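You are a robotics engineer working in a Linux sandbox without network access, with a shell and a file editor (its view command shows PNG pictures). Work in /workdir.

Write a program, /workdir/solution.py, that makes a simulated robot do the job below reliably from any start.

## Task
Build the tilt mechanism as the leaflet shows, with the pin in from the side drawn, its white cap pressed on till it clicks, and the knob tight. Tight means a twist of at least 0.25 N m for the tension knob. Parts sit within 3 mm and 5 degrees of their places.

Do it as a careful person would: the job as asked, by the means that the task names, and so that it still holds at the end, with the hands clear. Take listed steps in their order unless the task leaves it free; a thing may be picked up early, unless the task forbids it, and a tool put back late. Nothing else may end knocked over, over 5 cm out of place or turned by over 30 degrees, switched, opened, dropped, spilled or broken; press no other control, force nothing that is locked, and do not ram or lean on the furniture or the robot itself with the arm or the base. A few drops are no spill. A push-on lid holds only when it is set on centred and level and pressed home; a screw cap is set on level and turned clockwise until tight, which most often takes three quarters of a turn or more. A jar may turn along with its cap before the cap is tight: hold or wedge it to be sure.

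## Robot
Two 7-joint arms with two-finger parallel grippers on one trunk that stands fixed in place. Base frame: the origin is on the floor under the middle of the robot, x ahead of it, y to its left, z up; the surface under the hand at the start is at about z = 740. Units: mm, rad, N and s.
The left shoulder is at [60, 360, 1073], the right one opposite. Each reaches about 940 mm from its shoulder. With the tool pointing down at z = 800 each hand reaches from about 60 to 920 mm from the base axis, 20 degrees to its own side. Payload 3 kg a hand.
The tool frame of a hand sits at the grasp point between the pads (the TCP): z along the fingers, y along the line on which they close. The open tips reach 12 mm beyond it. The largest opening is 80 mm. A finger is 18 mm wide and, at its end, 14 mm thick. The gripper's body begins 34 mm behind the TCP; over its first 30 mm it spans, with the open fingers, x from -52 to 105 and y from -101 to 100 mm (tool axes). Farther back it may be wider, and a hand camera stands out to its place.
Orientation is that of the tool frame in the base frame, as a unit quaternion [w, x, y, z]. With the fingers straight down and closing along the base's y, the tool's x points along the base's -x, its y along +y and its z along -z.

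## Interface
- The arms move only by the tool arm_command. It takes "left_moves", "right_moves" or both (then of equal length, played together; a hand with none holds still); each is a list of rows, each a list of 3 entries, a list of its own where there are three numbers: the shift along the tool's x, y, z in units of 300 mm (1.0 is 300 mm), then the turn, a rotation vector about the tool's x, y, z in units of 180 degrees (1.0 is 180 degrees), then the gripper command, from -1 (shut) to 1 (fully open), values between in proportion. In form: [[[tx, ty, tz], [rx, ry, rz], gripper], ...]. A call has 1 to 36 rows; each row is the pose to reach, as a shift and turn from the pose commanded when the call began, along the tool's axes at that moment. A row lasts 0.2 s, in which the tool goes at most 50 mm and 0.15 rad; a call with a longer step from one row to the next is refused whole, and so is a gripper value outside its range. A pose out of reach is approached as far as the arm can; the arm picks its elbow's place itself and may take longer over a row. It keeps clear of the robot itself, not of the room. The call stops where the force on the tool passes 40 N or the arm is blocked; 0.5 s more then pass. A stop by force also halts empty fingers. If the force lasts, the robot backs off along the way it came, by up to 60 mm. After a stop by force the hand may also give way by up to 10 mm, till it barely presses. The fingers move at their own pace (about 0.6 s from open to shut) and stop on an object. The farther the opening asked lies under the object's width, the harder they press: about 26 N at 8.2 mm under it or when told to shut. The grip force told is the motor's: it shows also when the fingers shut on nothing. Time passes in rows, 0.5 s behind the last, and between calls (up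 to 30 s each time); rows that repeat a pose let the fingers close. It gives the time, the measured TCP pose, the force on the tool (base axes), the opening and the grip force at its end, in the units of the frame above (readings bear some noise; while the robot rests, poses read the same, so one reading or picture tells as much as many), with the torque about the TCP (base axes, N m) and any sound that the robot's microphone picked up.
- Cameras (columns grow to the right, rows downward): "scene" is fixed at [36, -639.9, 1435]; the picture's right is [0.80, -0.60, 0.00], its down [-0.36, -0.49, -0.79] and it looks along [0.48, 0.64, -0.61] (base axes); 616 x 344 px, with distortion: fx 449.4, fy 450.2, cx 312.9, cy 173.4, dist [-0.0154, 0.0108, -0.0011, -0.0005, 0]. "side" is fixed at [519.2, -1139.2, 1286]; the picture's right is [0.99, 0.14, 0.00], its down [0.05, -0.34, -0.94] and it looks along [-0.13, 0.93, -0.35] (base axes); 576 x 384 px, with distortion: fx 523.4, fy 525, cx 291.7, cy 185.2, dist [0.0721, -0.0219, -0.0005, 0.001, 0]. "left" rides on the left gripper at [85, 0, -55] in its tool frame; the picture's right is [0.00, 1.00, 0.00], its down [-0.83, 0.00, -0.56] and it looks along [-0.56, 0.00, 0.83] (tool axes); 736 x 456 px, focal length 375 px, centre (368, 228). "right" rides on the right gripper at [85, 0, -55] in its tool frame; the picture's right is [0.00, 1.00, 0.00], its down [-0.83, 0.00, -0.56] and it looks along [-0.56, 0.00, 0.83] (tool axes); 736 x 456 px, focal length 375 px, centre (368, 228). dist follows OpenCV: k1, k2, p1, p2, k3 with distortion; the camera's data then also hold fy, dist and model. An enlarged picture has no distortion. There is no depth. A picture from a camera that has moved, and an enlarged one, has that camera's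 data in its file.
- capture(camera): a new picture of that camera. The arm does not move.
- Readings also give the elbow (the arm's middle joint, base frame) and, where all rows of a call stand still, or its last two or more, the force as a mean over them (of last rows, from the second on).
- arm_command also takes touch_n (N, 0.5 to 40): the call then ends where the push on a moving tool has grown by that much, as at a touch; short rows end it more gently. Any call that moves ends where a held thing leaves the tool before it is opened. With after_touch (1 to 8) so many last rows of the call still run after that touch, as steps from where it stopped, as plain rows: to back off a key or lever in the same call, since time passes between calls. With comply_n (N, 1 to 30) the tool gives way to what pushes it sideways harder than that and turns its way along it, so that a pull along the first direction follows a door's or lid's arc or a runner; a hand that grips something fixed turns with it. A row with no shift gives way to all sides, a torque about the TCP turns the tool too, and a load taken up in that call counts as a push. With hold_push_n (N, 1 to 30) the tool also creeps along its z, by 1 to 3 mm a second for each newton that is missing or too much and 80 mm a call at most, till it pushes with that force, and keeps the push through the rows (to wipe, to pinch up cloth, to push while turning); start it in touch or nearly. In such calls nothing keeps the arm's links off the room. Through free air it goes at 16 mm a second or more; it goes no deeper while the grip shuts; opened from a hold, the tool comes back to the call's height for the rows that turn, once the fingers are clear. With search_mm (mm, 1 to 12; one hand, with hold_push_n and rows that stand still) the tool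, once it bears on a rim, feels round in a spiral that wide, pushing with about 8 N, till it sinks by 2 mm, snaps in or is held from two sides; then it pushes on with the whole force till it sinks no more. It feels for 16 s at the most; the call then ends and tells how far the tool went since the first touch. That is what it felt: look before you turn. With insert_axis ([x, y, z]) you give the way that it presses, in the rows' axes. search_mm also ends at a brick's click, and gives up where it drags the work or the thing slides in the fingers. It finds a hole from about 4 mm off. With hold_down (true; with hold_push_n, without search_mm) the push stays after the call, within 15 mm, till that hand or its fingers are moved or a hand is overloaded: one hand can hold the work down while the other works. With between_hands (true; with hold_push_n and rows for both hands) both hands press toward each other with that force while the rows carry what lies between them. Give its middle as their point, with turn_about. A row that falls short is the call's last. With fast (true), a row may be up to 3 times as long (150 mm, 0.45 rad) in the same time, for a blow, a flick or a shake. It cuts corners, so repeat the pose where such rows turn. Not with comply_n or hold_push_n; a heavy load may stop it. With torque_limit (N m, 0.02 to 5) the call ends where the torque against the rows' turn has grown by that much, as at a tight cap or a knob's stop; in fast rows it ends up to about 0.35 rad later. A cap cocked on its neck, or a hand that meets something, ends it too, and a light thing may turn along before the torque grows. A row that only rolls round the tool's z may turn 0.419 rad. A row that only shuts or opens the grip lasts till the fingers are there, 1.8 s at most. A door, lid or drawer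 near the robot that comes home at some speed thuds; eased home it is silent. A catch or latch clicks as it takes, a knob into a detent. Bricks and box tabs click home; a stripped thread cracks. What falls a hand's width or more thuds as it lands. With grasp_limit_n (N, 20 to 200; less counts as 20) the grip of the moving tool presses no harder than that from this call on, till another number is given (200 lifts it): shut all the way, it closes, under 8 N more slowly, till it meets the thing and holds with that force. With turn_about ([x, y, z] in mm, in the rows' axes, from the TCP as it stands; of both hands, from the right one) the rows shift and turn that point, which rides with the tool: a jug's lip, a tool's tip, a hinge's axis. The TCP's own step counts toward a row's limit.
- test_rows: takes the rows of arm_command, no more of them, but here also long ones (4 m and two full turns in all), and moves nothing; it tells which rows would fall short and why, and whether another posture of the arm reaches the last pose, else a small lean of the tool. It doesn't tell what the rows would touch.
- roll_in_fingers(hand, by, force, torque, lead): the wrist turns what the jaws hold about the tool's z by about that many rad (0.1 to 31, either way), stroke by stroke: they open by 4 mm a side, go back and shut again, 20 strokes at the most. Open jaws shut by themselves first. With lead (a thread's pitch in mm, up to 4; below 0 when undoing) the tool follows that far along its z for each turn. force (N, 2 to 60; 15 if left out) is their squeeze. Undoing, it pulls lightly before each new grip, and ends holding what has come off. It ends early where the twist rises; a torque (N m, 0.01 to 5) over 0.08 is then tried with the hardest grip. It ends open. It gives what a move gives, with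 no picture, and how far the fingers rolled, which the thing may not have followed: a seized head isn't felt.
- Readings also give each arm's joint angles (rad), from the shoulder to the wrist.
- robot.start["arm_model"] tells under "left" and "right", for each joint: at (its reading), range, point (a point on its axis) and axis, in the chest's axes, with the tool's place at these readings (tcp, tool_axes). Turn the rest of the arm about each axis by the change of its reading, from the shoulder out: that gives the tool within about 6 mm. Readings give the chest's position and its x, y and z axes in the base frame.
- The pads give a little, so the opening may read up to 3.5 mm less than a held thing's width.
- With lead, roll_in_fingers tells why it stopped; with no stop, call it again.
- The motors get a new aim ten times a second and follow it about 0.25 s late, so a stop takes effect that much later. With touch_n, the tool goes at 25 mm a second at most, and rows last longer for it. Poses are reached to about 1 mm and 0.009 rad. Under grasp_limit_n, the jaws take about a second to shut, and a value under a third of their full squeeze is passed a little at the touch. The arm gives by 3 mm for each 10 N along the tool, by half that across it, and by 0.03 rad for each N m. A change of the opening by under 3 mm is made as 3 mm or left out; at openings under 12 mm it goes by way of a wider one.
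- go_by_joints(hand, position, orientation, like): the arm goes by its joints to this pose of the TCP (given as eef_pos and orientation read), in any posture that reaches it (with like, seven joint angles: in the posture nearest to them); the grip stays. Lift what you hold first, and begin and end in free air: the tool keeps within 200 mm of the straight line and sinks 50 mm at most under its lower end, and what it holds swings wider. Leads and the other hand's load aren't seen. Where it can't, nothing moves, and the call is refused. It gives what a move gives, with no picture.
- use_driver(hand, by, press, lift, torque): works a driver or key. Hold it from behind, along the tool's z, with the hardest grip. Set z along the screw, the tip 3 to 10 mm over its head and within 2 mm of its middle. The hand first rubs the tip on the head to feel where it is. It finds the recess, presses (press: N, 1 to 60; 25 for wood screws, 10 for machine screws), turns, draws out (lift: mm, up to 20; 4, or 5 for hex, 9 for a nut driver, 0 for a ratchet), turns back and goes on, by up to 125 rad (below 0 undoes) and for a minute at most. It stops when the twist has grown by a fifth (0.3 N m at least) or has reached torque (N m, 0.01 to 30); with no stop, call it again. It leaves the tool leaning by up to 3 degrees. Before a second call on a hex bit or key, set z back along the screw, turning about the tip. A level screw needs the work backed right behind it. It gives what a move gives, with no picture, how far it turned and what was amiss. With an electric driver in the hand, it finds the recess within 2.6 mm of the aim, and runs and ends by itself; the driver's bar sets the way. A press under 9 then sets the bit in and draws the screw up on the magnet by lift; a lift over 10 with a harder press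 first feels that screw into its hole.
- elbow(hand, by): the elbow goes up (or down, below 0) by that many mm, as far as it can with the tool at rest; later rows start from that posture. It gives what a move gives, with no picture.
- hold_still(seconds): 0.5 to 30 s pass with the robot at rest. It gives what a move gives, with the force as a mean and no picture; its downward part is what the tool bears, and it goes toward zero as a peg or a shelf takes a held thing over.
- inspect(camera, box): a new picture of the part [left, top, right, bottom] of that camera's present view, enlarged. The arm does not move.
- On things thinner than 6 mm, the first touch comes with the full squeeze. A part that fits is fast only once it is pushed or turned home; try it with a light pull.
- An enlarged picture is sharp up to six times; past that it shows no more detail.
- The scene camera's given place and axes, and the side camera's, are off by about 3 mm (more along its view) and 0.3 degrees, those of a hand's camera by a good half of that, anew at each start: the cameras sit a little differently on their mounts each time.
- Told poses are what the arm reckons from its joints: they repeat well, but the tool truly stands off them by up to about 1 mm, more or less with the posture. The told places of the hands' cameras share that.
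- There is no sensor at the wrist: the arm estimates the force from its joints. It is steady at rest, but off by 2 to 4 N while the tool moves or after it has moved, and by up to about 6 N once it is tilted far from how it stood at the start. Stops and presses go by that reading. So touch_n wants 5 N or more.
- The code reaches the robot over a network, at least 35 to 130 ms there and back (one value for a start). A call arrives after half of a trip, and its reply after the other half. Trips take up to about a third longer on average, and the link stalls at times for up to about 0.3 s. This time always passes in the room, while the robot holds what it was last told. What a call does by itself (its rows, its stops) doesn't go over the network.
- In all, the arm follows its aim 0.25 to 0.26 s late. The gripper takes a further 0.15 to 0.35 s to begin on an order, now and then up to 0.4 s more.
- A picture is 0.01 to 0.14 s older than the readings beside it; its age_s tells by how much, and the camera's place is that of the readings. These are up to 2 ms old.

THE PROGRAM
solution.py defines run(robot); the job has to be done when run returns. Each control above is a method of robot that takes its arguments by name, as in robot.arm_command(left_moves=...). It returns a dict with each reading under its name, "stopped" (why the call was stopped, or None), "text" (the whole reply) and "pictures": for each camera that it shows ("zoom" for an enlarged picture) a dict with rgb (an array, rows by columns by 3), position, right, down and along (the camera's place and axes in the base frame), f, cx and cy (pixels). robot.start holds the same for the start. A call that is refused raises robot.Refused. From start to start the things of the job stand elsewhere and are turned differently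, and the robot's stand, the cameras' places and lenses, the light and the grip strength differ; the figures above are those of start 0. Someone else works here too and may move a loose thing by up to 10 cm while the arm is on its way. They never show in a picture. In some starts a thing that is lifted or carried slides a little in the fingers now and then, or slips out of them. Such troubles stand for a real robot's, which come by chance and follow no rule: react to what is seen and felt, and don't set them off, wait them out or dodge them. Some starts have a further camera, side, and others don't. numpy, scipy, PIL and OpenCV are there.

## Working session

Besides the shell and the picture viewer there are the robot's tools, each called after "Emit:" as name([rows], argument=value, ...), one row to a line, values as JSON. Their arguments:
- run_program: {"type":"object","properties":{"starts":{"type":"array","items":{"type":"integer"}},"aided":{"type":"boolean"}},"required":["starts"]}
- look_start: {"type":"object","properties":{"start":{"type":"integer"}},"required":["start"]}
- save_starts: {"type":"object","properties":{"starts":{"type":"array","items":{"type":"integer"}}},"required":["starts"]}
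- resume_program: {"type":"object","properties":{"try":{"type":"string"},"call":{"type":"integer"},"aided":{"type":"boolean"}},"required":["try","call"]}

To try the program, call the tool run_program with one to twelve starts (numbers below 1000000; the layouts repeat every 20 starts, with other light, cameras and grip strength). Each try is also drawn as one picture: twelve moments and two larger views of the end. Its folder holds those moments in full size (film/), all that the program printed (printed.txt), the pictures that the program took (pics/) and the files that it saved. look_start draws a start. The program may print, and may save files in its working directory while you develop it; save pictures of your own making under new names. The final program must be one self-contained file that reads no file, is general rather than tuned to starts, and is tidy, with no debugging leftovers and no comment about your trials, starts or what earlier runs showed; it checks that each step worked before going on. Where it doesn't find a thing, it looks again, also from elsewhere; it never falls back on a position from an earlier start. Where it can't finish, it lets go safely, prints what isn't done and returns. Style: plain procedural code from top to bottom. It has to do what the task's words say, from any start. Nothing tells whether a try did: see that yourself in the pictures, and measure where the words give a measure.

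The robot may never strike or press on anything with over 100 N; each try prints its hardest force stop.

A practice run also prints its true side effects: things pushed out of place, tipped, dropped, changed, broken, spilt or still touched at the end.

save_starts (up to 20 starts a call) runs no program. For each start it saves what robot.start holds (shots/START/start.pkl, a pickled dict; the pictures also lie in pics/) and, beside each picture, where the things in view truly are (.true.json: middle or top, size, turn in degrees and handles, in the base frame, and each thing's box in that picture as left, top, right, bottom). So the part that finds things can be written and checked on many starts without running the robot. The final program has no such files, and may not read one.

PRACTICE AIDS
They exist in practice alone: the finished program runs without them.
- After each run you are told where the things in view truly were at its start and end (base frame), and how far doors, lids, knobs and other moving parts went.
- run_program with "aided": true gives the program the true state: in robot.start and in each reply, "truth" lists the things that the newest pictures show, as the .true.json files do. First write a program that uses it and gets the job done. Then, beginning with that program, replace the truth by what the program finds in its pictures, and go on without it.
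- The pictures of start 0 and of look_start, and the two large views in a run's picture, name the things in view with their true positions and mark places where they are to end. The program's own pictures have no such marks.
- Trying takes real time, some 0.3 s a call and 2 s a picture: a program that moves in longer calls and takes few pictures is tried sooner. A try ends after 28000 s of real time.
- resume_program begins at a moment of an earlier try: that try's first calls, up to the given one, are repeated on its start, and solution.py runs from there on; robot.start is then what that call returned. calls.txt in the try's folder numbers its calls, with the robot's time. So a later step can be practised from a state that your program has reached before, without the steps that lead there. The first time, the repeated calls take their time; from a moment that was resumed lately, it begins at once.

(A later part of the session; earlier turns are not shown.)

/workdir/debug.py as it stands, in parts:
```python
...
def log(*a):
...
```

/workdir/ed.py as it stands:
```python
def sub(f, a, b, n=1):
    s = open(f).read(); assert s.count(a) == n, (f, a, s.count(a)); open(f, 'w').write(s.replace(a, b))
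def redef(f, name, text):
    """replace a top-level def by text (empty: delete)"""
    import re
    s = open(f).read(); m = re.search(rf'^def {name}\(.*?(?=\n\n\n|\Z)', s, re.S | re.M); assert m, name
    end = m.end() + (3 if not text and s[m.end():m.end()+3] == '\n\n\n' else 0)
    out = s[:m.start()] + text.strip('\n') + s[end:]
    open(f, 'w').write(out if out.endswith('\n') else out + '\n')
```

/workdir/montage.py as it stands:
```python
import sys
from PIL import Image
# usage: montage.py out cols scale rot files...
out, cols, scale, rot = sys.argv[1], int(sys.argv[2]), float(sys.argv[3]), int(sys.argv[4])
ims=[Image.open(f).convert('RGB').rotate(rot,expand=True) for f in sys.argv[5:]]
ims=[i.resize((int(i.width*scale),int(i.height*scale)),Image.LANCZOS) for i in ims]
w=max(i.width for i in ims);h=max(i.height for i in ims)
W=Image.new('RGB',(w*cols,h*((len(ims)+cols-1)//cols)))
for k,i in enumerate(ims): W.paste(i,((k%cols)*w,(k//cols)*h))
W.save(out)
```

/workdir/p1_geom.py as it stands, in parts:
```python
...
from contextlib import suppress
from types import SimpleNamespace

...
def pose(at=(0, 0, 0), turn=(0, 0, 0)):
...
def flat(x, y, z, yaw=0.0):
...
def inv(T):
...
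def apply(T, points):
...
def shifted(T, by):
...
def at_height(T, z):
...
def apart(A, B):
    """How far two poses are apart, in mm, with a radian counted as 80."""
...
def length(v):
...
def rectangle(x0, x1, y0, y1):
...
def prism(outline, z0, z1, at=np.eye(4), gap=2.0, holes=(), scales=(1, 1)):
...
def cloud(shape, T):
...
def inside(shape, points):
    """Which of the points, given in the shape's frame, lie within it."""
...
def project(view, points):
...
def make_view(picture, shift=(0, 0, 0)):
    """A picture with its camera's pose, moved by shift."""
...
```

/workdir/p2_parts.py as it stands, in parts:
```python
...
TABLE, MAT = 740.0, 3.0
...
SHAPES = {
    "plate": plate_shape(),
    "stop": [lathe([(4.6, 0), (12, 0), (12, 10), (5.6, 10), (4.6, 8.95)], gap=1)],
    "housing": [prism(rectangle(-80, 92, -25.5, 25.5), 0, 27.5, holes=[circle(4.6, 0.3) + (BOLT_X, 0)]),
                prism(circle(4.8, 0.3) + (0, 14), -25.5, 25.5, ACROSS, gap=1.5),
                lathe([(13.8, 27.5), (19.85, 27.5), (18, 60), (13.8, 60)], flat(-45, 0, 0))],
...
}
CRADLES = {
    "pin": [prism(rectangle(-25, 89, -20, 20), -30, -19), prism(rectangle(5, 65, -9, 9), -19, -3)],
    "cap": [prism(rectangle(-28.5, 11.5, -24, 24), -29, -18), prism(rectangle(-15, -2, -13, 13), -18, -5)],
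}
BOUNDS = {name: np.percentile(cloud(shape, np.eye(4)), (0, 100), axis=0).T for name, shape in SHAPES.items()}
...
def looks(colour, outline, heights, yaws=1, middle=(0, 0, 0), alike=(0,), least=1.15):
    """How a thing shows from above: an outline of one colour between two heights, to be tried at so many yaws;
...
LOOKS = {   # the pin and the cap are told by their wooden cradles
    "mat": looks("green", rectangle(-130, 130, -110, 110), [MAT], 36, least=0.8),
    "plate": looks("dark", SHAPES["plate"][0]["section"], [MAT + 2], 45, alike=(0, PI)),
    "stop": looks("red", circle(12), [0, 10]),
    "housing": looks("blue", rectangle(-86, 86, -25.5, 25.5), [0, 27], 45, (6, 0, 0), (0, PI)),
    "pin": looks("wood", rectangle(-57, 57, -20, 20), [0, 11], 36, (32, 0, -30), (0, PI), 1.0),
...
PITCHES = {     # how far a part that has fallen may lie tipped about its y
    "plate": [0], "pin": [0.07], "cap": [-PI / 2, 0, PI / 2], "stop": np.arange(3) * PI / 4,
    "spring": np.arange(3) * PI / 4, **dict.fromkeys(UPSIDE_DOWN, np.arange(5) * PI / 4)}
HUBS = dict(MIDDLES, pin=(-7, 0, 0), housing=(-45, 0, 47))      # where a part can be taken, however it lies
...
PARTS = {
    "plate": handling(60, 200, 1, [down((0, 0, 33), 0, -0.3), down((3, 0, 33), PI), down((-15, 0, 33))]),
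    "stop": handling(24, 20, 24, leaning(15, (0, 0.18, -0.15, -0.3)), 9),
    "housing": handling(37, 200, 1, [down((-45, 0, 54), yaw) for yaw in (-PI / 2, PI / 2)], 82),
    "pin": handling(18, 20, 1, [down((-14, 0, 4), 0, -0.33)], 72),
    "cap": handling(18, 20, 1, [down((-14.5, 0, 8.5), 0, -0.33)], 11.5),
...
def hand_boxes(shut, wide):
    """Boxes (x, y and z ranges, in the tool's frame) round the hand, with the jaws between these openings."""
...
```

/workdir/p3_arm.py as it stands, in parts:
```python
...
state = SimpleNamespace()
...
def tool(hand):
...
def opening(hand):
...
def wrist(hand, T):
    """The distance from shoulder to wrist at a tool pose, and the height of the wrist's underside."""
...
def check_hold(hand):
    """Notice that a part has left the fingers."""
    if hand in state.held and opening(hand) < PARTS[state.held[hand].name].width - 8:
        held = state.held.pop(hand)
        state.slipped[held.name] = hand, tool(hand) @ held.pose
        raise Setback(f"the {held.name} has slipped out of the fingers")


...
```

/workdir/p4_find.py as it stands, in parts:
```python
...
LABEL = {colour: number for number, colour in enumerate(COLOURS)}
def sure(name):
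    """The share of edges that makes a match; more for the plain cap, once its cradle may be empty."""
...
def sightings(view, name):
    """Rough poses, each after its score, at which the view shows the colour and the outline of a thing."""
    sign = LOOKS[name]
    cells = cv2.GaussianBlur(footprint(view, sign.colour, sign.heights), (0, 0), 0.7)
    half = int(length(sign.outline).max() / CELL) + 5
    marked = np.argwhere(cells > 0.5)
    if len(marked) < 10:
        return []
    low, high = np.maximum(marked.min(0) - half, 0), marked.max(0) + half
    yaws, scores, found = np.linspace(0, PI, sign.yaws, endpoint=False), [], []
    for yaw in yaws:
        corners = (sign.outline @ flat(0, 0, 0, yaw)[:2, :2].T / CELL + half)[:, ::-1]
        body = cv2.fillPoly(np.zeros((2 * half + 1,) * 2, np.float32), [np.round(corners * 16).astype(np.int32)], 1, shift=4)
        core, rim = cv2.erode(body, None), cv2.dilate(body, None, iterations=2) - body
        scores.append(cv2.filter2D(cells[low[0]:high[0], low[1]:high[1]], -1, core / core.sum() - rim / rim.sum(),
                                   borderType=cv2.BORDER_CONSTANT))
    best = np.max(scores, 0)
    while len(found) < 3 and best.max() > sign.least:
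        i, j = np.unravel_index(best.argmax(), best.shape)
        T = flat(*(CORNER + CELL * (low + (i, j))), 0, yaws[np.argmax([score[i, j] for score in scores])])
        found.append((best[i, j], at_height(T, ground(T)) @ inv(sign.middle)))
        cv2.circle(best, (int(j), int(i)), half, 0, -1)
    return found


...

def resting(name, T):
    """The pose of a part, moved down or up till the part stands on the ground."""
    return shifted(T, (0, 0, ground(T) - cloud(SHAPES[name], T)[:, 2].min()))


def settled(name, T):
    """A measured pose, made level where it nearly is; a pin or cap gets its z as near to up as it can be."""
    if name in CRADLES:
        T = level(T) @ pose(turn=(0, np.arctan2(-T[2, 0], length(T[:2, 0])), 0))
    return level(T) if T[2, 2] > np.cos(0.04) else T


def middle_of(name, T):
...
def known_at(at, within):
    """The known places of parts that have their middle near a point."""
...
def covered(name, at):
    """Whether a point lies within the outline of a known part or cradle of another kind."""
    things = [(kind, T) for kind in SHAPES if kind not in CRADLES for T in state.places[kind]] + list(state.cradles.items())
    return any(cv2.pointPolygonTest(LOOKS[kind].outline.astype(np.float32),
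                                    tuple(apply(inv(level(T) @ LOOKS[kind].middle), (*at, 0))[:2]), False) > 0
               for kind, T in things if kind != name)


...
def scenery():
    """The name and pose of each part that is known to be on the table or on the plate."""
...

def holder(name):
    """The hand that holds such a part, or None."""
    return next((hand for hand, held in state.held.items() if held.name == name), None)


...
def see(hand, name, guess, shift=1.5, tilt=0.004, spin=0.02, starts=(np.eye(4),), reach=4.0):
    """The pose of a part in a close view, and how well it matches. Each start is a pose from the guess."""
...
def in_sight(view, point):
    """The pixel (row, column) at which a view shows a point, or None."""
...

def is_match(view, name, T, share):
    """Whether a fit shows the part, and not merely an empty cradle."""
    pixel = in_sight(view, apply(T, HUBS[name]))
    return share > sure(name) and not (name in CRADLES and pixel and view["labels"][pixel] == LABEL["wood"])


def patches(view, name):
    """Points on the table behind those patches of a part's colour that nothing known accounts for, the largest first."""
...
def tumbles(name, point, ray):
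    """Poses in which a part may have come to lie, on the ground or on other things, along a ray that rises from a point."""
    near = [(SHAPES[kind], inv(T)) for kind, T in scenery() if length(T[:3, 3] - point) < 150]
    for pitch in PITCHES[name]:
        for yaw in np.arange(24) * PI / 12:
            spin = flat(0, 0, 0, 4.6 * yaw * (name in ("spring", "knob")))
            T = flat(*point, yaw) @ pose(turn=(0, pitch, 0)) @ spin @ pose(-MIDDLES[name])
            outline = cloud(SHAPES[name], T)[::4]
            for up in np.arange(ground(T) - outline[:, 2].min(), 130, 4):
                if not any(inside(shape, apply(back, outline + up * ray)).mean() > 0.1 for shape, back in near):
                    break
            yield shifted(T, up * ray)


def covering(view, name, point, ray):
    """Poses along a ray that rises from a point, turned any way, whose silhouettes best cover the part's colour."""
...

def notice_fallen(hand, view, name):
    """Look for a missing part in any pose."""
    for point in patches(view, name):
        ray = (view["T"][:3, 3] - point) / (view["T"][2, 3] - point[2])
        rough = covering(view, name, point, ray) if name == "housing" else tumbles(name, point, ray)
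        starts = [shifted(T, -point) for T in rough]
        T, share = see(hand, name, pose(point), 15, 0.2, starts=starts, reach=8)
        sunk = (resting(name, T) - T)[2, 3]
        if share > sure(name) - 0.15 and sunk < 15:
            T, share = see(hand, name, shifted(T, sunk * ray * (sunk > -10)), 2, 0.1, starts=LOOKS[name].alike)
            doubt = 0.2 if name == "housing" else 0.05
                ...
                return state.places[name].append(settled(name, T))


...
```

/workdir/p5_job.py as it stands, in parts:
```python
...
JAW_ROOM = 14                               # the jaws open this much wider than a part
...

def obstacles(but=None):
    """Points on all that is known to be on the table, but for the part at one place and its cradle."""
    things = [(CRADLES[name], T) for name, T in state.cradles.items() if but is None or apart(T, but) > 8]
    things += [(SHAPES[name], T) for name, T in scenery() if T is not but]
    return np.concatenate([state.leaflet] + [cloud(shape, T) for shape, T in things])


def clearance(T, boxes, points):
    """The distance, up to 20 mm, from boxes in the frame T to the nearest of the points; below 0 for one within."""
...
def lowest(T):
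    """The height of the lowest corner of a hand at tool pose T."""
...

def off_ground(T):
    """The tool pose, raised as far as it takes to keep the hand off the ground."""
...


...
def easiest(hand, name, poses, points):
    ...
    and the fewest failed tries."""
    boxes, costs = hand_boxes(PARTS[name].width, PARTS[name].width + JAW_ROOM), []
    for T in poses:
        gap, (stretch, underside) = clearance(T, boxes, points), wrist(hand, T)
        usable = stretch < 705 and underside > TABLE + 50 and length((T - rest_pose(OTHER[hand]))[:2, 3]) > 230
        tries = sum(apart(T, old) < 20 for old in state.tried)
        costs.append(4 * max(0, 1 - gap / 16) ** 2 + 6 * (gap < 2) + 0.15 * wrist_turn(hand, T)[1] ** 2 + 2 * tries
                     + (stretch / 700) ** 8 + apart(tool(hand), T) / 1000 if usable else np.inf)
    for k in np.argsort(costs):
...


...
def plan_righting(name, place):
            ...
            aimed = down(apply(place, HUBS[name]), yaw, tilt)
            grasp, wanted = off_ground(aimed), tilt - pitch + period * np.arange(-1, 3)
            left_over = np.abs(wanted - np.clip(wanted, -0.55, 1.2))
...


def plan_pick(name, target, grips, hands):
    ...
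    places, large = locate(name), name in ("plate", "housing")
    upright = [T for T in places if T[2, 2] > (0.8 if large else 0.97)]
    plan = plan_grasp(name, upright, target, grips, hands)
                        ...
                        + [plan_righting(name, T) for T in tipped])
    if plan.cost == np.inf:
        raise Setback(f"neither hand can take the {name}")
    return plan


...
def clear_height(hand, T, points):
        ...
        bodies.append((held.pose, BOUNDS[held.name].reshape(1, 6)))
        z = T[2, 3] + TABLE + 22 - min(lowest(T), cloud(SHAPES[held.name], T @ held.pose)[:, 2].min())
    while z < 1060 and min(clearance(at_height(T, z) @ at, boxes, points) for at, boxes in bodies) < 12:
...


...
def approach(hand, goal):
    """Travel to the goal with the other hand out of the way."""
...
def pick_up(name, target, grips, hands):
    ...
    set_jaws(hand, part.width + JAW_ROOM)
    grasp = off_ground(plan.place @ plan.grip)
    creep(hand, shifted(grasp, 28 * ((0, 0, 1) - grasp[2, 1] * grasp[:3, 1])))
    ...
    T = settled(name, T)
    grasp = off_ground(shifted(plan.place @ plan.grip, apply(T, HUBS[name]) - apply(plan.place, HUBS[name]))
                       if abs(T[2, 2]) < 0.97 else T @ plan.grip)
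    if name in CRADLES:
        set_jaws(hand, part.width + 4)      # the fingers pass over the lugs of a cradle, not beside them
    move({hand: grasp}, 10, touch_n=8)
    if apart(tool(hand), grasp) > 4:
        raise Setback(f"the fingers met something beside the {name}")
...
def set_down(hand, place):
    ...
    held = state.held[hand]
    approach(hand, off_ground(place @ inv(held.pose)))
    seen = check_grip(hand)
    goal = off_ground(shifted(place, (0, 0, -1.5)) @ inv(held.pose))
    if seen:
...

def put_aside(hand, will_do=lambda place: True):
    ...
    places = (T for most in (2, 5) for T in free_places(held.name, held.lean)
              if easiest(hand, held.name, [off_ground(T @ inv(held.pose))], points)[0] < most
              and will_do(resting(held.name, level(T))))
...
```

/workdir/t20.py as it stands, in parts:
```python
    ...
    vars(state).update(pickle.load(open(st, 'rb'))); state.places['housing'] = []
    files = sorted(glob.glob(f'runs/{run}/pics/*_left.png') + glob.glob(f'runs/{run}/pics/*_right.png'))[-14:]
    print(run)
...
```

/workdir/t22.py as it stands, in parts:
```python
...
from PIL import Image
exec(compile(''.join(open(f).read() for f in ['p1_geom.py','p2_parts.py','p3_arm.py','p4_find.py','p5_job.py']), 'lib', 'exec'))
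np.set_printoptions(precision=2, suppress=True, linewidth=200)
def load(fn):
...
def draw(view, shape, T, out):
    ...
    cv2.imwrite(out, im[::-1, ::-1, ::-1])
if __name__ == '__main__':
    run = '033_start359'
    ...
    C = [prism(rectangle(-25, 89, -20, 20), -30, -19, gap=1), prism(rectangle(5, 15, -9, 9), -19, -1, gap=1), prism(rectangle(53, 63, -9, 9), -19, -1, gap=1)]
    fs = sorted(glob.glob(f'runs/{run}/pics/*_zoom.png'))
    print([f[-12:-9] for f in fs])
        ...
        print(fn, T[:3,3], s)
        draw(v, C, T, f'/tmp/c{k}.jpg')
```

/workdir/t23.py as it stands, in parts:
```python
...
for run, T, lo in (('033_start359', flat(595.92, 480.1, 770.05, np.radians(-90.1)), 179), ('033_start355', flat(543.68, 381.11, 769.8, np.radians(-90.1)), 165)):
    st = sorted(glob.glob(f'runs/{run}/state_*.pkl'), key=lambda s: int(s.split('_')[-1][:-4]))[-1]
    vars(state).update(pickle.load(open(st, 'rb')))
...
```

View /tmp/m.jpg

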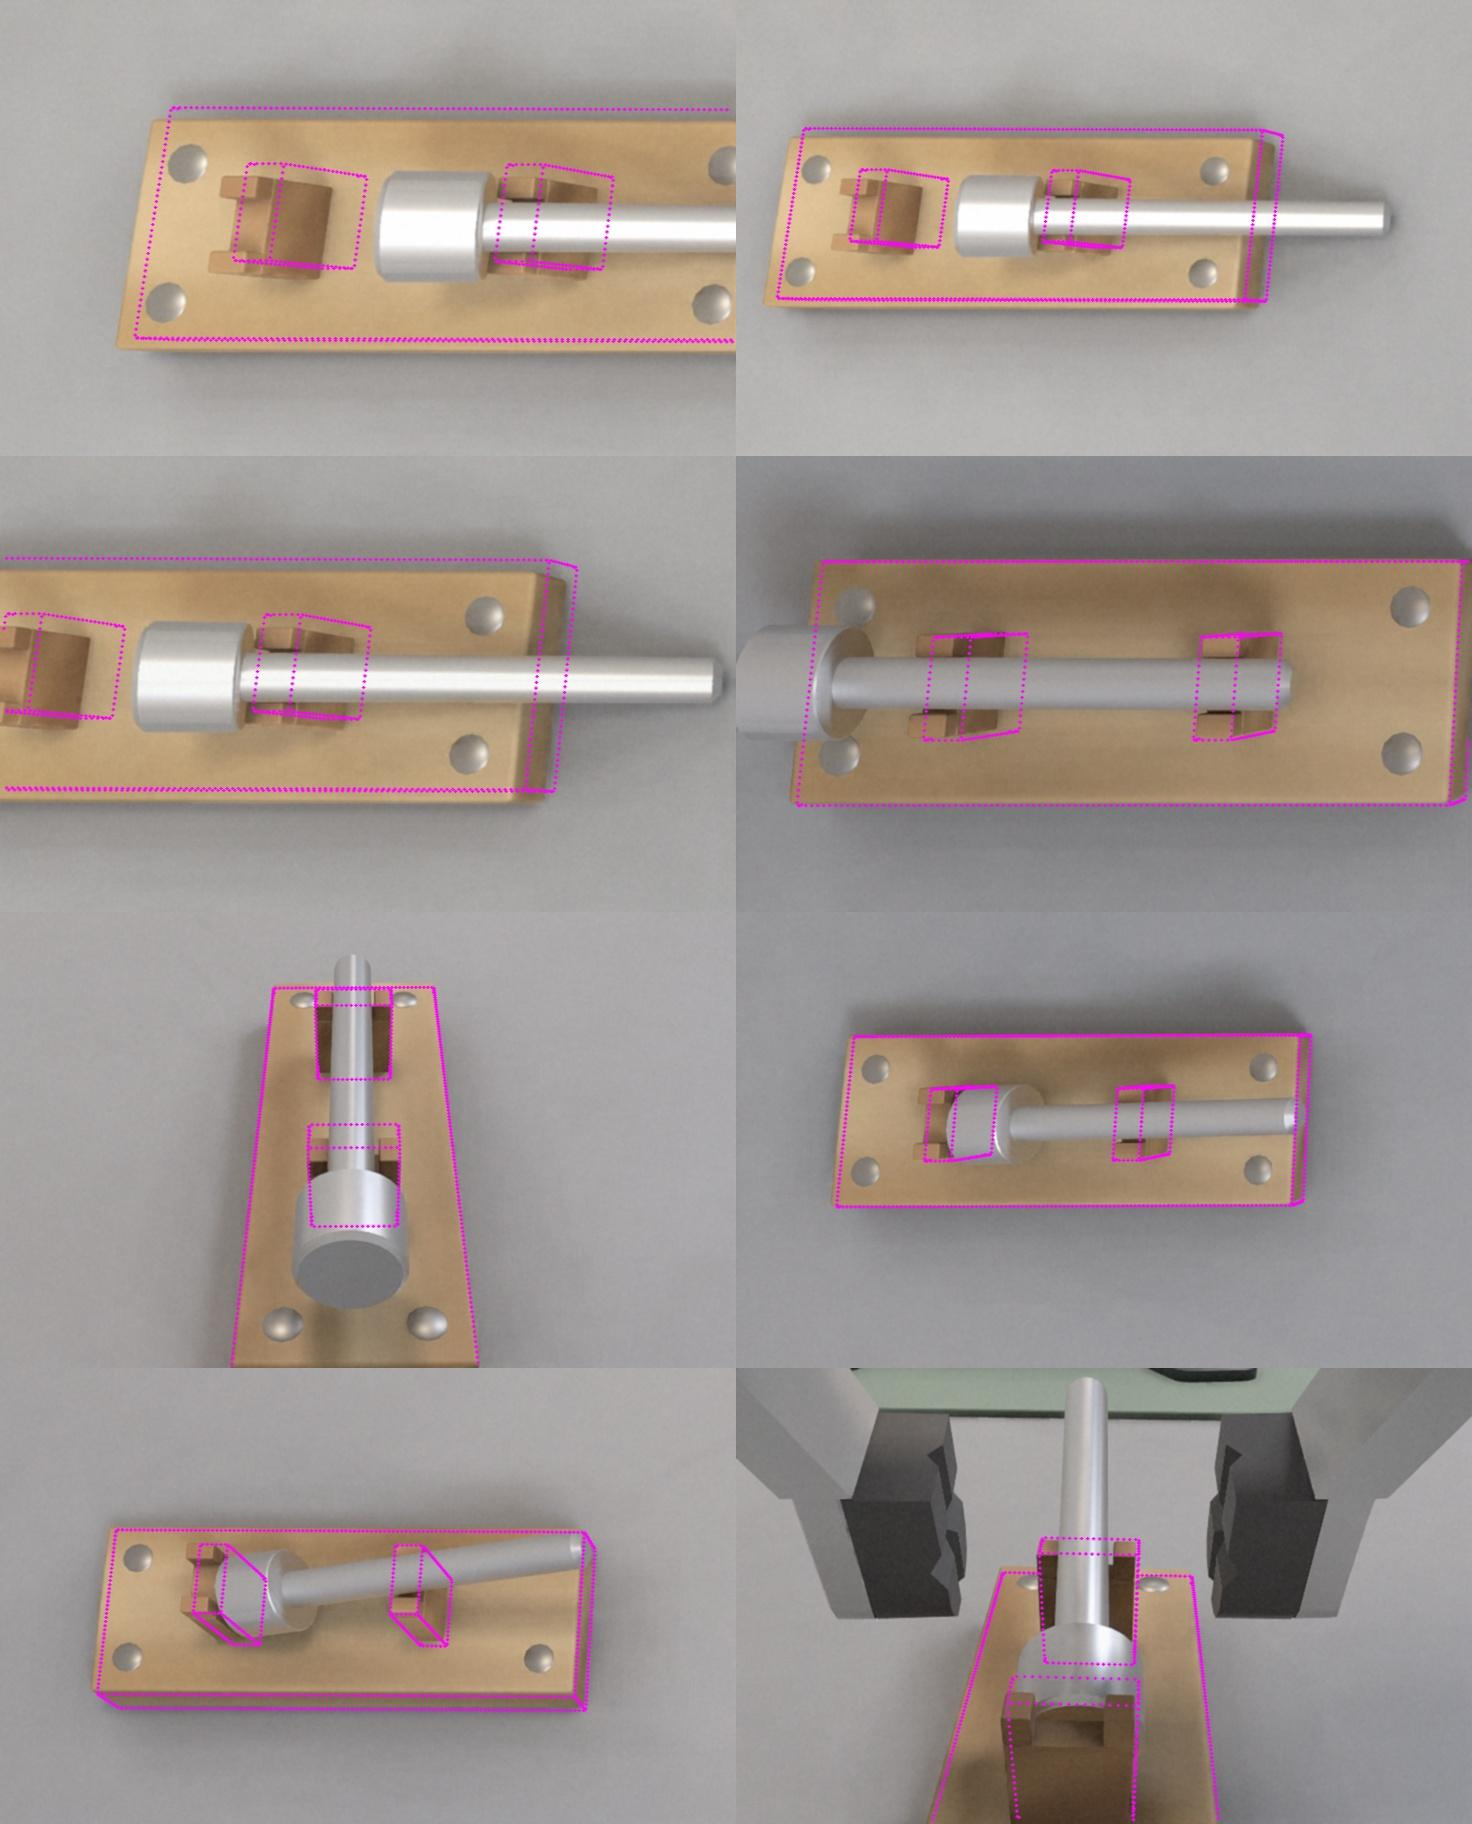

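```bash
cd /workdir && cat > t24.py <<'E'
exec(open('t22.py').read().split("if __name__")[0])
import re
views = []
for run in ('033_start345', '033_start341', '033_start340'):
    L = open(f'runs/{run}/log.txt').read(); L = L[L.index('===== the cap'):]
    m = re.findall(r'see \d+ r cap [\d.]+ +at \[([^]]*)\] yaw ([-\d.]+)', L)[0]
    T = flat(*map(float, m[0].split()), np.radians(float(m[1])))
    st = sorted(glob.glob(f'runs/{run}/state_*.pkl'), key=lambda s: int(s.split('_')[-1][:-4]))[-1]
    vars(state).update(pickle.load(open(st, 'rb')))
    cam = state.cameras['right']; c = []
    for fn in sorted(glob.glob(f'runs/{run}/pics/*_zoom.png') + glob.glob(f'runs/{run}/pics/*_right.png')):
        d = load(fn); v = make_view(d)
        p = apply(v['back'], apply(T, [[-8, 0, -19]]))[0]; uv = project(v, apply(T, [[-8, 0, -19]]))[0]
        if not ((uv > 30) & (uv < v['size'] - 30)).all() or v['f'] / p[2] < 2: continue
        Tt = v['T'] @ inv(cam.mount)
        c.append((fn, make_view(d, Tt[:3, :3] @ cam.shift), T))
    print(run, T[:3, 3], [v[0][-13:-4] for v in c]); views += c[:1] + c[-2:]
for k, (fn, v, T) in enumerate(views[:8]):
    draw(v, CRADLES['cap'], T, f'/tmp/c{k}.jpg')
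E
rm /tmp/c?.jpg; python t24.py; python montage.py /tmp/m.jpg 2 0.9 0 /tmp/c?.jpg
```

```text
033_start345 [ 507.08 -131.76  768.81] ['/011_zoom', '/189_zoom', '190_right', '316_right']
033_start341 [456.6  -81.26 767.98] ['/012_zoom', '/221_zoom', '222_right', '275_right']
033_start340 [ 357.29 -130.53  768.81] ['/020_zoom', '/218_zoom', '219_right']
```

View /tmp/m.jpg

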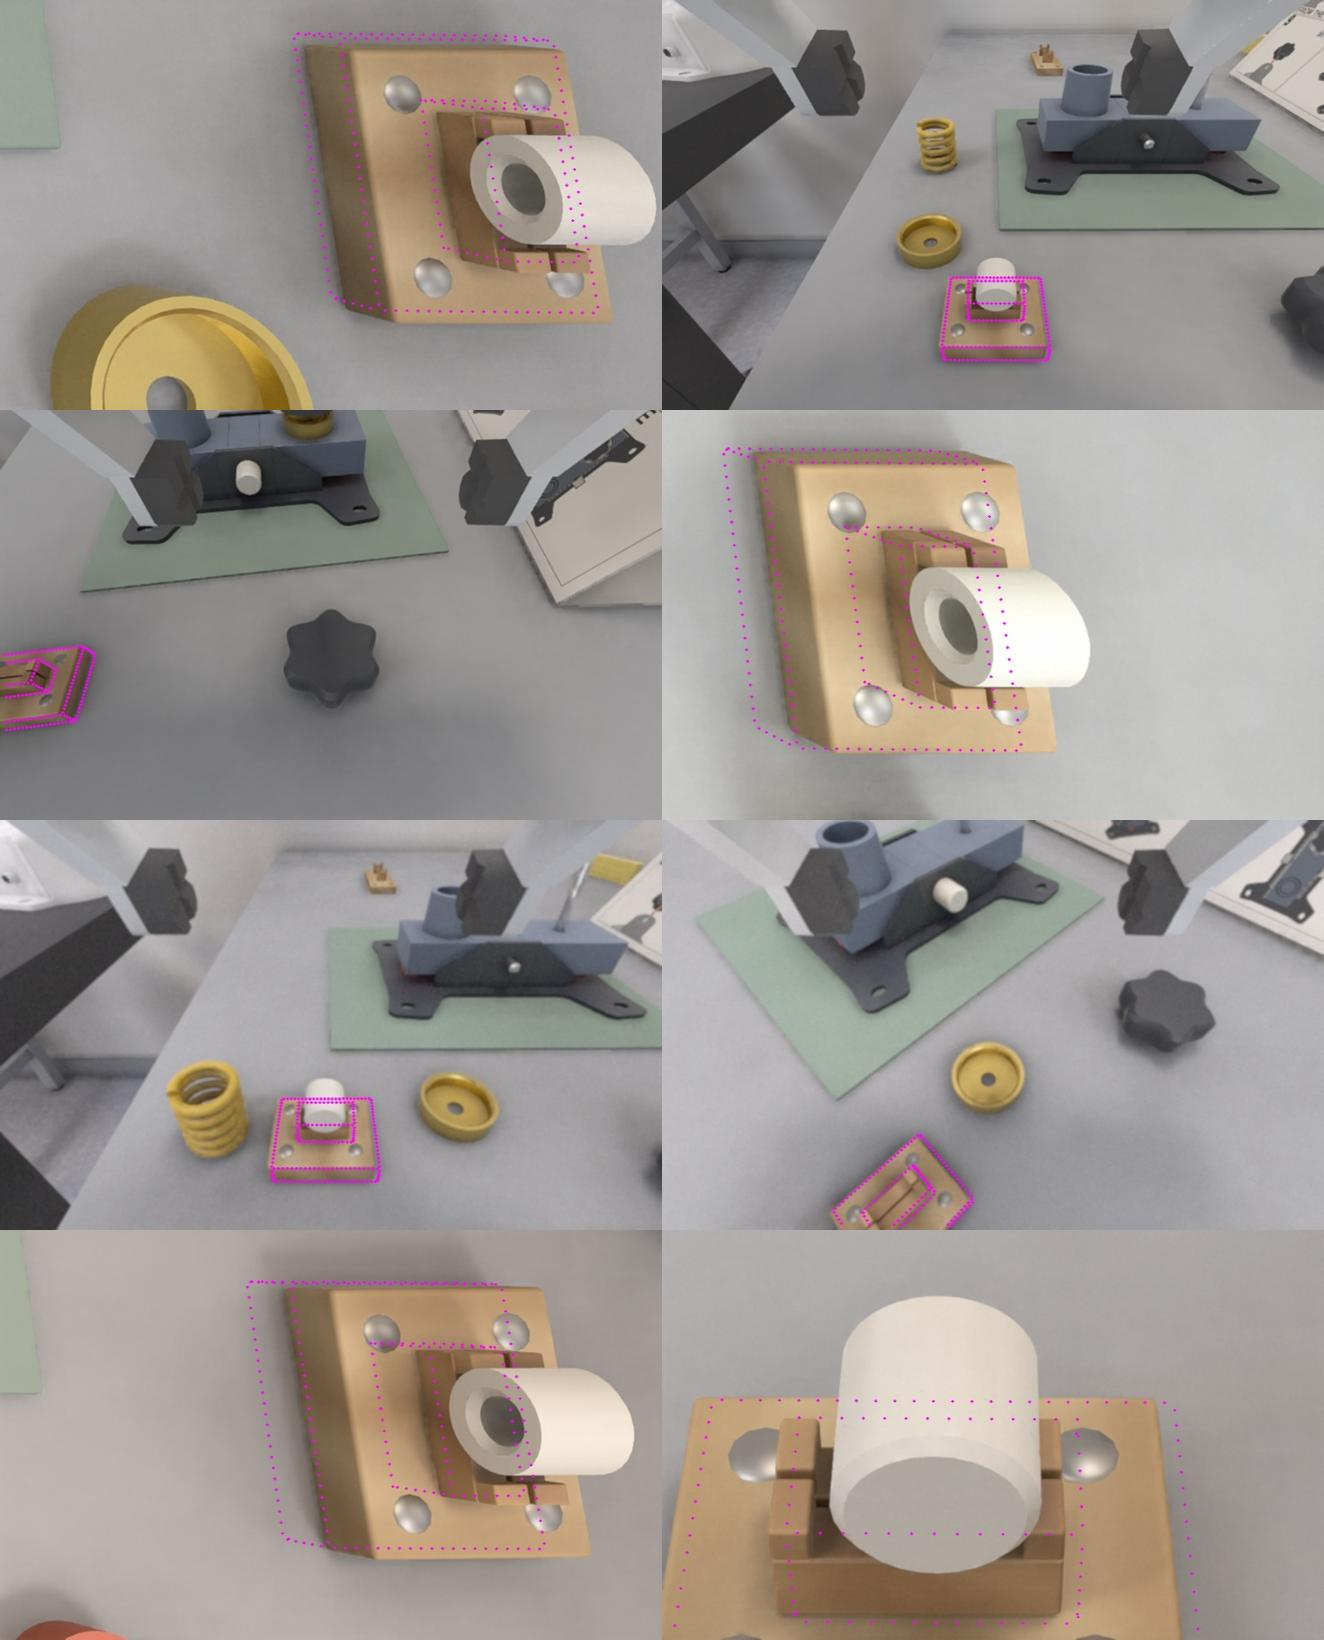

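```bash
cd /workdir && cp p[1-5]_*.py bak/ && cat > /tmp/e1.py <<'E'
import sys; sys.path.insert(0, '/workdir')
from ed import *
sub('p2_parts.py', '''CRADLES = {
    "pin": [prism(rectangle(-25, 89, -20, 20), -30, -19), prism(rectangle(5, 65, -9, 9), -19, -3)],
    "cap": [prism(rectangle(-28.5, 11.5, -24, 24), -29, -18), prism(rectangle(-15, -2, -13, 13), -18, -5)],
}''', '''CRADLES = {     # each a board with posts, in the frame of the part that lies on it
    "pin": [prism(rectangle(-24, 86, -20, 20), -30, -19.5), prism(rectangle(5, 11, -8, 8), -19.5, -3),
            prism(rectangle(50, 56, -8, 8), -19.5, -3)],
    "cap": [prism(rectangle(-28.5, 11.5, -24, 24), -29, -18.5), prism(rectangle(-15, -2, -13, 13), -18.5, -5)],
}
MAT_SHAPE = [prism(rectangle(-130, 130, -110, 110), 0, MAT)]''')
sub('p2_parts.py', '''looks("green", rectangle(-130, 130, -110, 110), [MAT]''', '''looks("green", MAT_SHAPE[0]["section"], [MAT]''')
sub('p2_parts.py', '"pin": [0.07],', '"pin": [-0.3, 0.07, 0.4],')

sub('p3_arm.py', '''    if hand in state.held and opening(hand) < PARTS[state.held[hand].name].width - 8:
        held = state.held.pop(hand)
        state.slipped[held.name] = hand, tool(hand) @ held.pose
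''', '''    held = state.held.get(hand)
    if held and (opening(hand) < PARTS[held.name].width - 8 or "left the tool" in str(state.reading["stopped"])):
        state.slipped[held.name] = hand, tool(hand) @ state.held.pop(hand).pose
''')

sub('p4_find.py', 'at_height(T, ground(T)) @ inv(sign.middle)', 'at_height(T, ground(T[None, :3, 3], but=name)[0]) @ inv(sign.middle)')
redef('p4_find.py', 'ground', '''
def ground(points, but=None):
    """The heights under points of the table, or of the mat, the plate or a cradle's board, but for one of these."""
    slabs = [("mat", MAT_SHAPE, at_height(T, TABLE)) for T in state.places["mat"]]
    slabs += [("plate", SHAPES["plate"], T) for T in state.places["plate"]]
    slabs += [(name, CRADLES[name], T) for name, T in state.cradles.items()]
    heights = np.full(len(points), TABLE)
    for name, (body, *_), T in slabs:
        over = inside([body], apply(inv(T), points) * (1, 1, 0) + (0, 0, body["heights"][1] - 1)) & (name != but)
        heights[over] = np.maximum(heights[over], T[2, 3] + body["heights"][1])
    return heights


def depth(points):
    """How far the deepest of the points lies under the ground."""
    return (ground(points) - points[:, 2]).max()
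''')
redef('p4_find.py', 'resting', '''
def resting(name, T):
    """The pose of a part, moved down or up till the part stands on the ground."""
    return shifted(T, (0, 0, depth(cloud(SHAPES[name], T))))
''')
redef('p4_find.py', 'is_match', '''
def is_match(view, name, T, share):
    """Whether a fit shows the part, and not merely an empty cradle or the edges of something else."""
    pixel = in_sight(view, apply(T, HUBS[name]))
    return share > sure(name) and (name not in CRADLES or pixel and view["labels"][pixel] not in (-1, LABEL["wood"]))
''')
sub('p4_find.py', '''def holder(name):''', '''def things(but=None):
    """The shape and pose of each known part and cradle, but for the part at one place and the cradle that it lies in."""
    cradles = [(CRADLES[name], T) for name, T in state.cradles.items() if but is None or apart(T, but) > 8]
    return cradles + [(SHAPES[name], T) for name, T in scenery() if T is not but]


def holder(name):''')
sub('p4_find.py', '''    things = [(kind, T) for kind in SHAPES if kind not in CRADLES for T in state.places[kind]] + list(state.cradles.items())''',
 '''    known = [(kind, T) for kind in SHAPES if kind not in CRADLES for T in state.places[kind]] + list(state.cradles.items())''')
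sub('p4_find.py', 'for kind, T in things if kind != name)', 'for kind, T in known if kind != name)')
sub('p4_find.py', '''    near = [(SHAPES[kind], inv(T)) for kind, T in scenery() if length(T[:3, 3] - point) < 150]''',
 '''    near = [(shape, inv(T)) for shape, T in things() if length(T[:3, 3] - point) < 150]''')
sub('p4_find.py', 'np.arange(ground(T) - outline[:, 2].min(), 130, 4)', 'np.arange(TABLE - outline[:, 2].min(), 130, 3)')
sub('p4_find.py', '''                if not any(inside(shape, apply(back, outline + up * ray)).mean() > 0.1 for shape, back in near):
''', '''                points = outline + up * ray
                if depth(points) < 1 and not any(inside(shape, apply(back, points)).mean() > 0.05 for shape, back in near):
''')
redef('p4_find.py', 'notice_fallen', '''
def is_borne(name, T):
    """Whether a part at a pose lies on the ground or on something known."""
    points = cloud(SHAPES[name], T)[::3]
    return -10 < depth(points) < 15 or any(inside(shape, apply(inv(at), points - (0, 0, by))).any()
                                           for shape, at in things() for by in range(0, 12, 3))


def notice_fallen(hand, view, name):
    """Look for a missing part in any pose."""
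    for point in patches(view, name):
        ray = (view["T"][:3, 3] - point) / (view["T"][2, 3] - point[2])
        rough = covering(view, name, point, ray) if name == "housing" else tumbles(name, point, ray)
        starts = [shifted(T, -point) for T in rough]
        T, share = see(hand, name, pose(point), 15, 0.2, starts=starts, reach=8)
        if name == "pin" and 0.35 < share < 0.8:
            slides = [pose((x, 0, 0)) @ turn for x in range(-27, 28, 9) for turn in LOOKS[name].alike]
            T, share = see(hand, name, T, 15, 0.2, starts=slides, reach=8)
        if share > sure(name) - 0.15 and is_borne(name, T):
            sunk = depth(cloud(SHAPES[name], T))
            T, share = see(hand, name, shifted(T, sunk * ray * (sunk > -5)), 2, 0.1, starts=LOOKS[name].alike)
            T, doubt = settled(name, T), 0.2 if name == "housing" else 0.05
            if is_match(view, name, T, share - doubt) and not known_at(middle_of(name, T), 8):
                return state.places[name].append(T)
''')

redef('p5_job.py', 'obstacles', '''
def obstacles(but=None):
    """Points on the leaflet and on the things."""
    return np.concatenate([state.leaflet] + [cloud(shape, T) for shape, T in things(but)])
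''')
redef('p5_job.py', 'lowest', '''
def corners(T, boxes):
    """The corners of boxes in the frame T."""
    return apply(T, boxes[:, list(product((0, 1), (2, 3), (4, 5)))].reshape(-1, 3))


def grasp_boxes(name):
    return hand_boxes(PARTS[name].width, PARTS[name].width + JAW_ROOM)
''')
redef('p5_job.py', 'off_ground', '''
def off_ground(name, T):
    """The tool pose, raised as far as it takes to keep the hand that grasps such a part off the ground."""
    return shifted(T, (0, 0, max(0, depth(corners(T, grasp_boxes(name))) + 1.2)))
''')
sub('p1_geom.py', 'from types import', 'from itertools import product\nfrom types import')
sub('p5_job.py', '''    boxes, costs = hand_boxes(PARTS[name].width, PARTS[name].width + JAW_ROOM), []
    for T in poses:
        gap, (stretch, underside) = clearance(T, boxes, points), wrist(hand, T)
''', '''    costs = []
    for T in poses:
        raised = off_ground(name, T)
        gap, (stretch, underside) = clearance(raised, grasp_boxes(name), points), wrist(hand, T)
''')
sub('p5_job.py', '''                     + (stretch / 700) ** 8 + apart(tool(hand), T) / 1000 if usable else np.inf)''',
'''                     + (apart(raised, T) / 5) ** 4 + (stretch / 700) ** 8 + apart(tool(hand), T) / 1000
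                     if usable else np.inf)''')
sub('p5_job.py', 'grasp, wanted = off_ground(aimed)', 'grasp, wanted = off_ground(name, aimed)')
sub('p5_job.py', '''    upright = [T for T in places if T[2, 2] > (0.8 if large else 0.97)]''', '''    upright = [T for T in places if T[2, 2] > (0.8 if large or name in CRADLES else 0.97)]''')
sub('p5_job.py', '''    if plan.cost == np.inf:
        raise''', '''    if plan.cost == np.inf:
        state.places[name] = []
        raise''')
sub('p5_job.py', '''        z = T[2, 3] + TABLE + 22 - min(lowest(T), cloud(SHAPES[held.name], T @ held.pose)[:, 2].min())''',
'''        z = T[2, 3] + TABLE + 22 - min(corners(T @ at, boxes)[:, 2].min() for at, boxes in bodies)''')
sub('p5_job.py', 'grasp = off_ground(plan.place @ plan.grip)', 'grasp = off_ground(name, plan.place @ plan.grip)')
sub('p5_job.py', '''    grasp = off_ground(shifted(plan.place @ plan.grip, apply(T, HUBS[name]) - apply(plan.place, HUBS[name]))
                       if abs(T[2, 2]) < 0.97 else T @ plan.grip)
''', '''    moved = shifted(plan.place @ plan.grip, apply(T, HUBS[name]) - apply(plan.place, HUBS[name]))
    grasp = off_ground(name, moved if abs(T[2, 2]) < 0.97 else T @ plan.grip)
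''')
sub('p5_job.py', 'if apart(tool(hand), grasp) > 4:', 'if apart(tool(hand), grasp) > 5.5:')
sub('p5_job.py', 'approach(hand, off_ground(place @', 'approach(hand, off_ground(held.name, place @')
sub('p5_job.py', 'goal = off_ground(shifted(place', 'goal = off_ground(held.name, shifted(place')
sub('p5_job.py', '[off_ground(T @ inv(held.pose))]', '[off_ground(held.name, T @ inv(held.pose))]')
E
python /tmp/e1.py && grep -n "lowest\|ground(" p[1-5]_*.py debug.py t16.py t18.py | cut -c1-170; cat t16.py; cat t18.py | head -50
```

```text
p4_find.py:78:        found.append((best[i, j], at_height(T, ground(T[None, :3, 3], but=name)[0]) @ inv(sign.middle)))
p4_find.py:83:def ground(points, but=None):
p4_find.py:97:    return (ground(points) - points[:, 2]).max()
p5_job.py:33:def off_ground(name, T):
p5_job.py:47:        raised = off_ground(name, T)
p5_job.py:89:            grasp, wanted = off_ground(name, aimed), tilt - pitch + period * np.arange(-1, 3)
p5_job.py:231:    grasp = off_ground(name, plan.place @ plan.grip)
p5_job.py:239:    grasp = off_ground(name, moved if abs(T[2, 2]) < 0.97 else T @ plan.grip)
p5_job.py:274:    approach(hand, off_ground(held.name, place @ inv(held.pose)))
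p5_job.py:276:    goal = off_ground(held.name, shifted(place, (0, 0, -1.5)) @ inv(held.pose))
p5_job.py:291:              if easiest(hand, held.name, [off_ground(held.name, T @ inv(held.pose))], points)[0] < most
t16.py:30:            Q = next((Q for most in (2,5) for Q in free_places(name, lean) if easiest(p.hand, name, [off_ground(Q @ inv(taken))], pts)[0] < most and plan_grasp(
t16.py:31:            s += ' %.2f>%s' % (np.arcsin(G[2,0]), p.last_tilt and round(p.last_tilt,2)) + (' NOSPOT' if Q is None else ' drop%.0f' % (off_ground(Q @ inv(taken))
exec(open("plan.py").read())
import time
np.set_printoptions(precision=2)
def setup(k):
    d = copy.deepcopy(L[k]); P = d['places']
    f = d['fixed']; 
    vars(state).update(places=P, cradles={n: P[n][0] for n in CRADLES}, leaflet=f[(f[:,0] > P['mat'][0][0,3] + 150)], held={}, built=[], slipped={}, tried=[], reading=pickle.load(open(f'shots/{k}/start.pkl','rb')))
if __name__ == '__main__':
  rng = np.random.default_rng(0)
  for k in range(20):
    out = []
    for name, pitch in (('spring', PI/2), ('cover', PI/2), ('cup', PI), ('cap', PI/2), ('cap', 0), ('pin', .07), ('knob', .7)):
        setup(k); W = work_place(); state.places['plate'] = [W]; state.places['stop'] = []; state.places['housing'] = []
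        state.built = [('stop', s) for s in SEATS['stops']] + [('housing', SEATS['housing'])]
        P = state.places[name][0]; state.places[name] = []
        near = cKDTree(obstacles()[:, :2])
        while True:
            at = P[:2,3] + rng.normal(size=2) * 50
            T = settled(name, resting(name, flat(*at, 0, rng.uniform(0, 2*PI)) @ pose(turn=(0, pitch, 0)) @ pose(-MIDDLES[name])))
            if near.query(cloud(SHAPES[name], T)[:, :2])[0].min() > 5: break
        state.places[name] = [T]; target = W @ SEATS[name] @ pose((0,0,PARTS[name].drop)); hands = {'pin': ['left'], 'cap': ['right']}.get(name, SIDE); grips = PARTS[name].grips
        t0 = time.time()
        try: p = plan_pick(name, target, grips, hands)
        except Setback as e: out.append(f'{name} NONE'); continue
        G = p.place @ p.grip; s = f"{name} {p.hand[0]} c{p.cost:.1f}"
        if not p.ready:
            taken = inv(G) @ T; state.places[name] = []
            lean = np.eye(4) if p.last_tilt is None else pose(turn=six(down((0, 0, 0), 0, p.last_tilt) @ taken)[3:])
            pts = obstacles()
            Q = next((Q for most in (2,5) for Q in free_places(name, lean) if easiest(p.hand, name, [off_ground(Q @ inv(taken))], pts)[0] < most and plan_grasp(name, [resting(name, level(Q))], target, grips, hands).cost < DETOUR), None)
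            s += ' %.2f>%s' % (np.arcsin(G[2,0]), p.last_tilt and round(p.last_tilt,2)) + (' NOSPOT' if Q is None else ' drop%.0f' % (off_ground(Q @ inv(taken)) - Q @ inv(taken))[2,3])
        if time.time() - t0 > 5: s += ' %.0fs' % (time.time() - t0)
        out.append(s)
    print(k, ' | '.join(out))
exec(open("t16.py").read().split("if __name__")[0])
# planned costs of the normal job
for k in range(20):
    setup(k); out = []; W = work_place()
    for name, seat in [('plate', None), ('stop', SEATS['stops'][0]), ('stop', SEATS['stops'][1])] + [(n, SEATS[n]) for n in ('housing', 'pin', 'cap', 'cup', 'spring', 'cover', 'knob')]:
        target = W if seat is None else W @ seat @ pose((0,0,PARTS[name].drop))
        hands = {'pin': ['left'], 'cap': ['right']}.get(name, SIDE); grips = PARTS[name].grips[:1 if name == 'knob' else 9]
        try: p = plan_pick(name, target, grips, hands); out.append(f"{name[:3]} {p.hand[0]}{'' if p.ready else '*'}{p.cost:.1f}"); forget(name, p.place)
        except Setback: out.append(f'{name} NONE'); state.places[name] = []
        if seat is None: state.places['plate'] = [W]
        else: state.built.append((name, seat))
    print(k, ' '.join(out))
```

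```bash
cd /workdir && cat > /tmp/e2.py <<'E'
import sys; sys.path.insert(0, '/workdir')
from ed import *
sub('p4_find.py', '''        if name in CRADLES:
            state.cradles[name] = T
''', '''        if name in CRADLES and (name not in state.cradles or apart(T, state.cradles[name]) > 25):
            state.cradles[name] = at_height(T, TABLE - LOOKS[name].middle[2, 3])
''')
sub('t16.py', 'off_ground(Q', 'off_ground(name, Q', 2)
sub('t16.py', 'tried=[],', 'tried=[], headroom=0,')
E
python /tmp/e2.py; cat plan.py; time python t18.py
```

```text
"""offline planner harness"""
import pickle, copy, numpy as np
exec(compile(''.join(open(f).read() for f in ['p1_geom.py','p2_parts.py','p3_arm.py','p4_find.py','p5_job.py']), 'lib', 'exec'))
np.set_printoptions(precision=1, suppress=True, linewidth=200)
L = pickle.load(open('layouts.pkl','rb'))
def setup(k):
    vars(state).update(copy.deepcopy(L[k]), held={}, built=[], reading=pickle.load(open(f'shots/{k}/start.pkl','rb')))
0 pla l1.5 sto l4.4 sto r3.6 hou l*9.8 pin l2.8 cap r2.8 cup r3.4 spr r0.9 cov r1.7 kno r0.9
1 pla r1.5 sto l4.5 sto l3.4 hou l2.9 pin l2.9 cap r3.2 cup r3.8 spr l1.5 cov r2.1 kno r1.4
2 pla l2.0 sto l4.8 sto l3.8 hou l3.2 pin l3.0 cap r2.8 cup r3.9 spr r1.6 cov r2.7 kno r2.1
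3 pla r1.5 sto l5.0 sto l3.6 hou l3.2 pin l2.9 cap r2.8 cup r3.8 spr r1.6 cov r2.3 kno r1.3
4 pla l1.8 sto l4.5 sto l3.5 hou l2.6 pin l2.9 cap r2.9 cup r4.2 spr r1.5 cov r2.4 kno r1.4
5 pla l2.4 sto l4.9 sto l3.4 hou l3.0 pin l2.9 cap r2.9 cup r3.8 spr l1.4 cov r2.6 kno r1.5
6 pla l1.4 sto l4.6 sto l4.1 hou l2.3 pin l2.6 cap r3.8 cup r3.4 spr l1.5 cov r1.7 kno r0.9
7 pla l2.3 sto l4.7 sto l3.7 hou l2.6 pin l3.0 cap r2.9 cup r4.1 spr r1.6 cov r3.3 kno r1.8
8 pla r1.5 sto l5.5 sto l4.0 hou l2.8 pin l2.9 cap r2.8 cup r3.7 spr r1.3 cov r3.6 kno r1.3
9 pla r1.8 sto l4.5 sto l3.5 hou l2.4 pin l2.9 cap r2.8 cup r4.1 spr r1.4 cov l1.8 kno r1.4
10 pla l1.5 sto l4.7 sto l3.8 hou l2.9 pin l3.0 cap r3.0 cup l4.6 spr l1.2 cov r2.8 kno l1.1
11 pla l1.1 sto l4.2 sto l3.4 hou l3.2 pin l2.7 cap r2.7 cup r3.4 spr r1.1 cov l1.6 kno r0.9
12 pla r2.1 sto l4.6 sto l3.5 hou l2.3 pin l2.9 cap r2.8 cup r3.9 spr r1.4 cov r2.6 kno r1.3
13 pla l1.5 sto r5.3 sto l3.6 hou l2.6 pin l2.8 cap r2.8 cup r3.7 spr r1.2 cov r1.9 kno r1.3
14 pla l1.3 sto l4.9 sto l3.6 hou l2.6 pin l2.8 cap r2.7 cup r3.7 spr r1.3 cov r2.5 kno r1.2
15 pla r1.4 sto l4.8 sto l3.8 hou l2.3 pin l2.7 cap r3.8 cup r3.5 spr r1.1 cov r1.9 kno r1.0
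16 pla l1.9 sto r5.4 sto l4.4 hou l3.2 pin l2.9 cap r2.8 cup r3.6 spr r1.2 cov r3.1 kno r1.9
17 pla l1.5 sto l4.6 sto l3.7 hou l2.4 pin l2.8 cap r2.7 cup r3.7 spr r1.8 cov r1.9 kno l1.2
18 pla l2.0 sto l4.4 sto l3.8 hou l2.6 pin l2.8 cap r2.8 cup r3.9 spr l1.0 cov r2.5 kno r1.3
19 pla l1.2 sto l5.0 sto l4.0 hou l3.2 pin l3.0 cap r2.9 cup r3.9 spr r1.6 cov r2.5 kno r1.6
real	0m38.980s
user	0m38.181s
sys	0m0.169s
```

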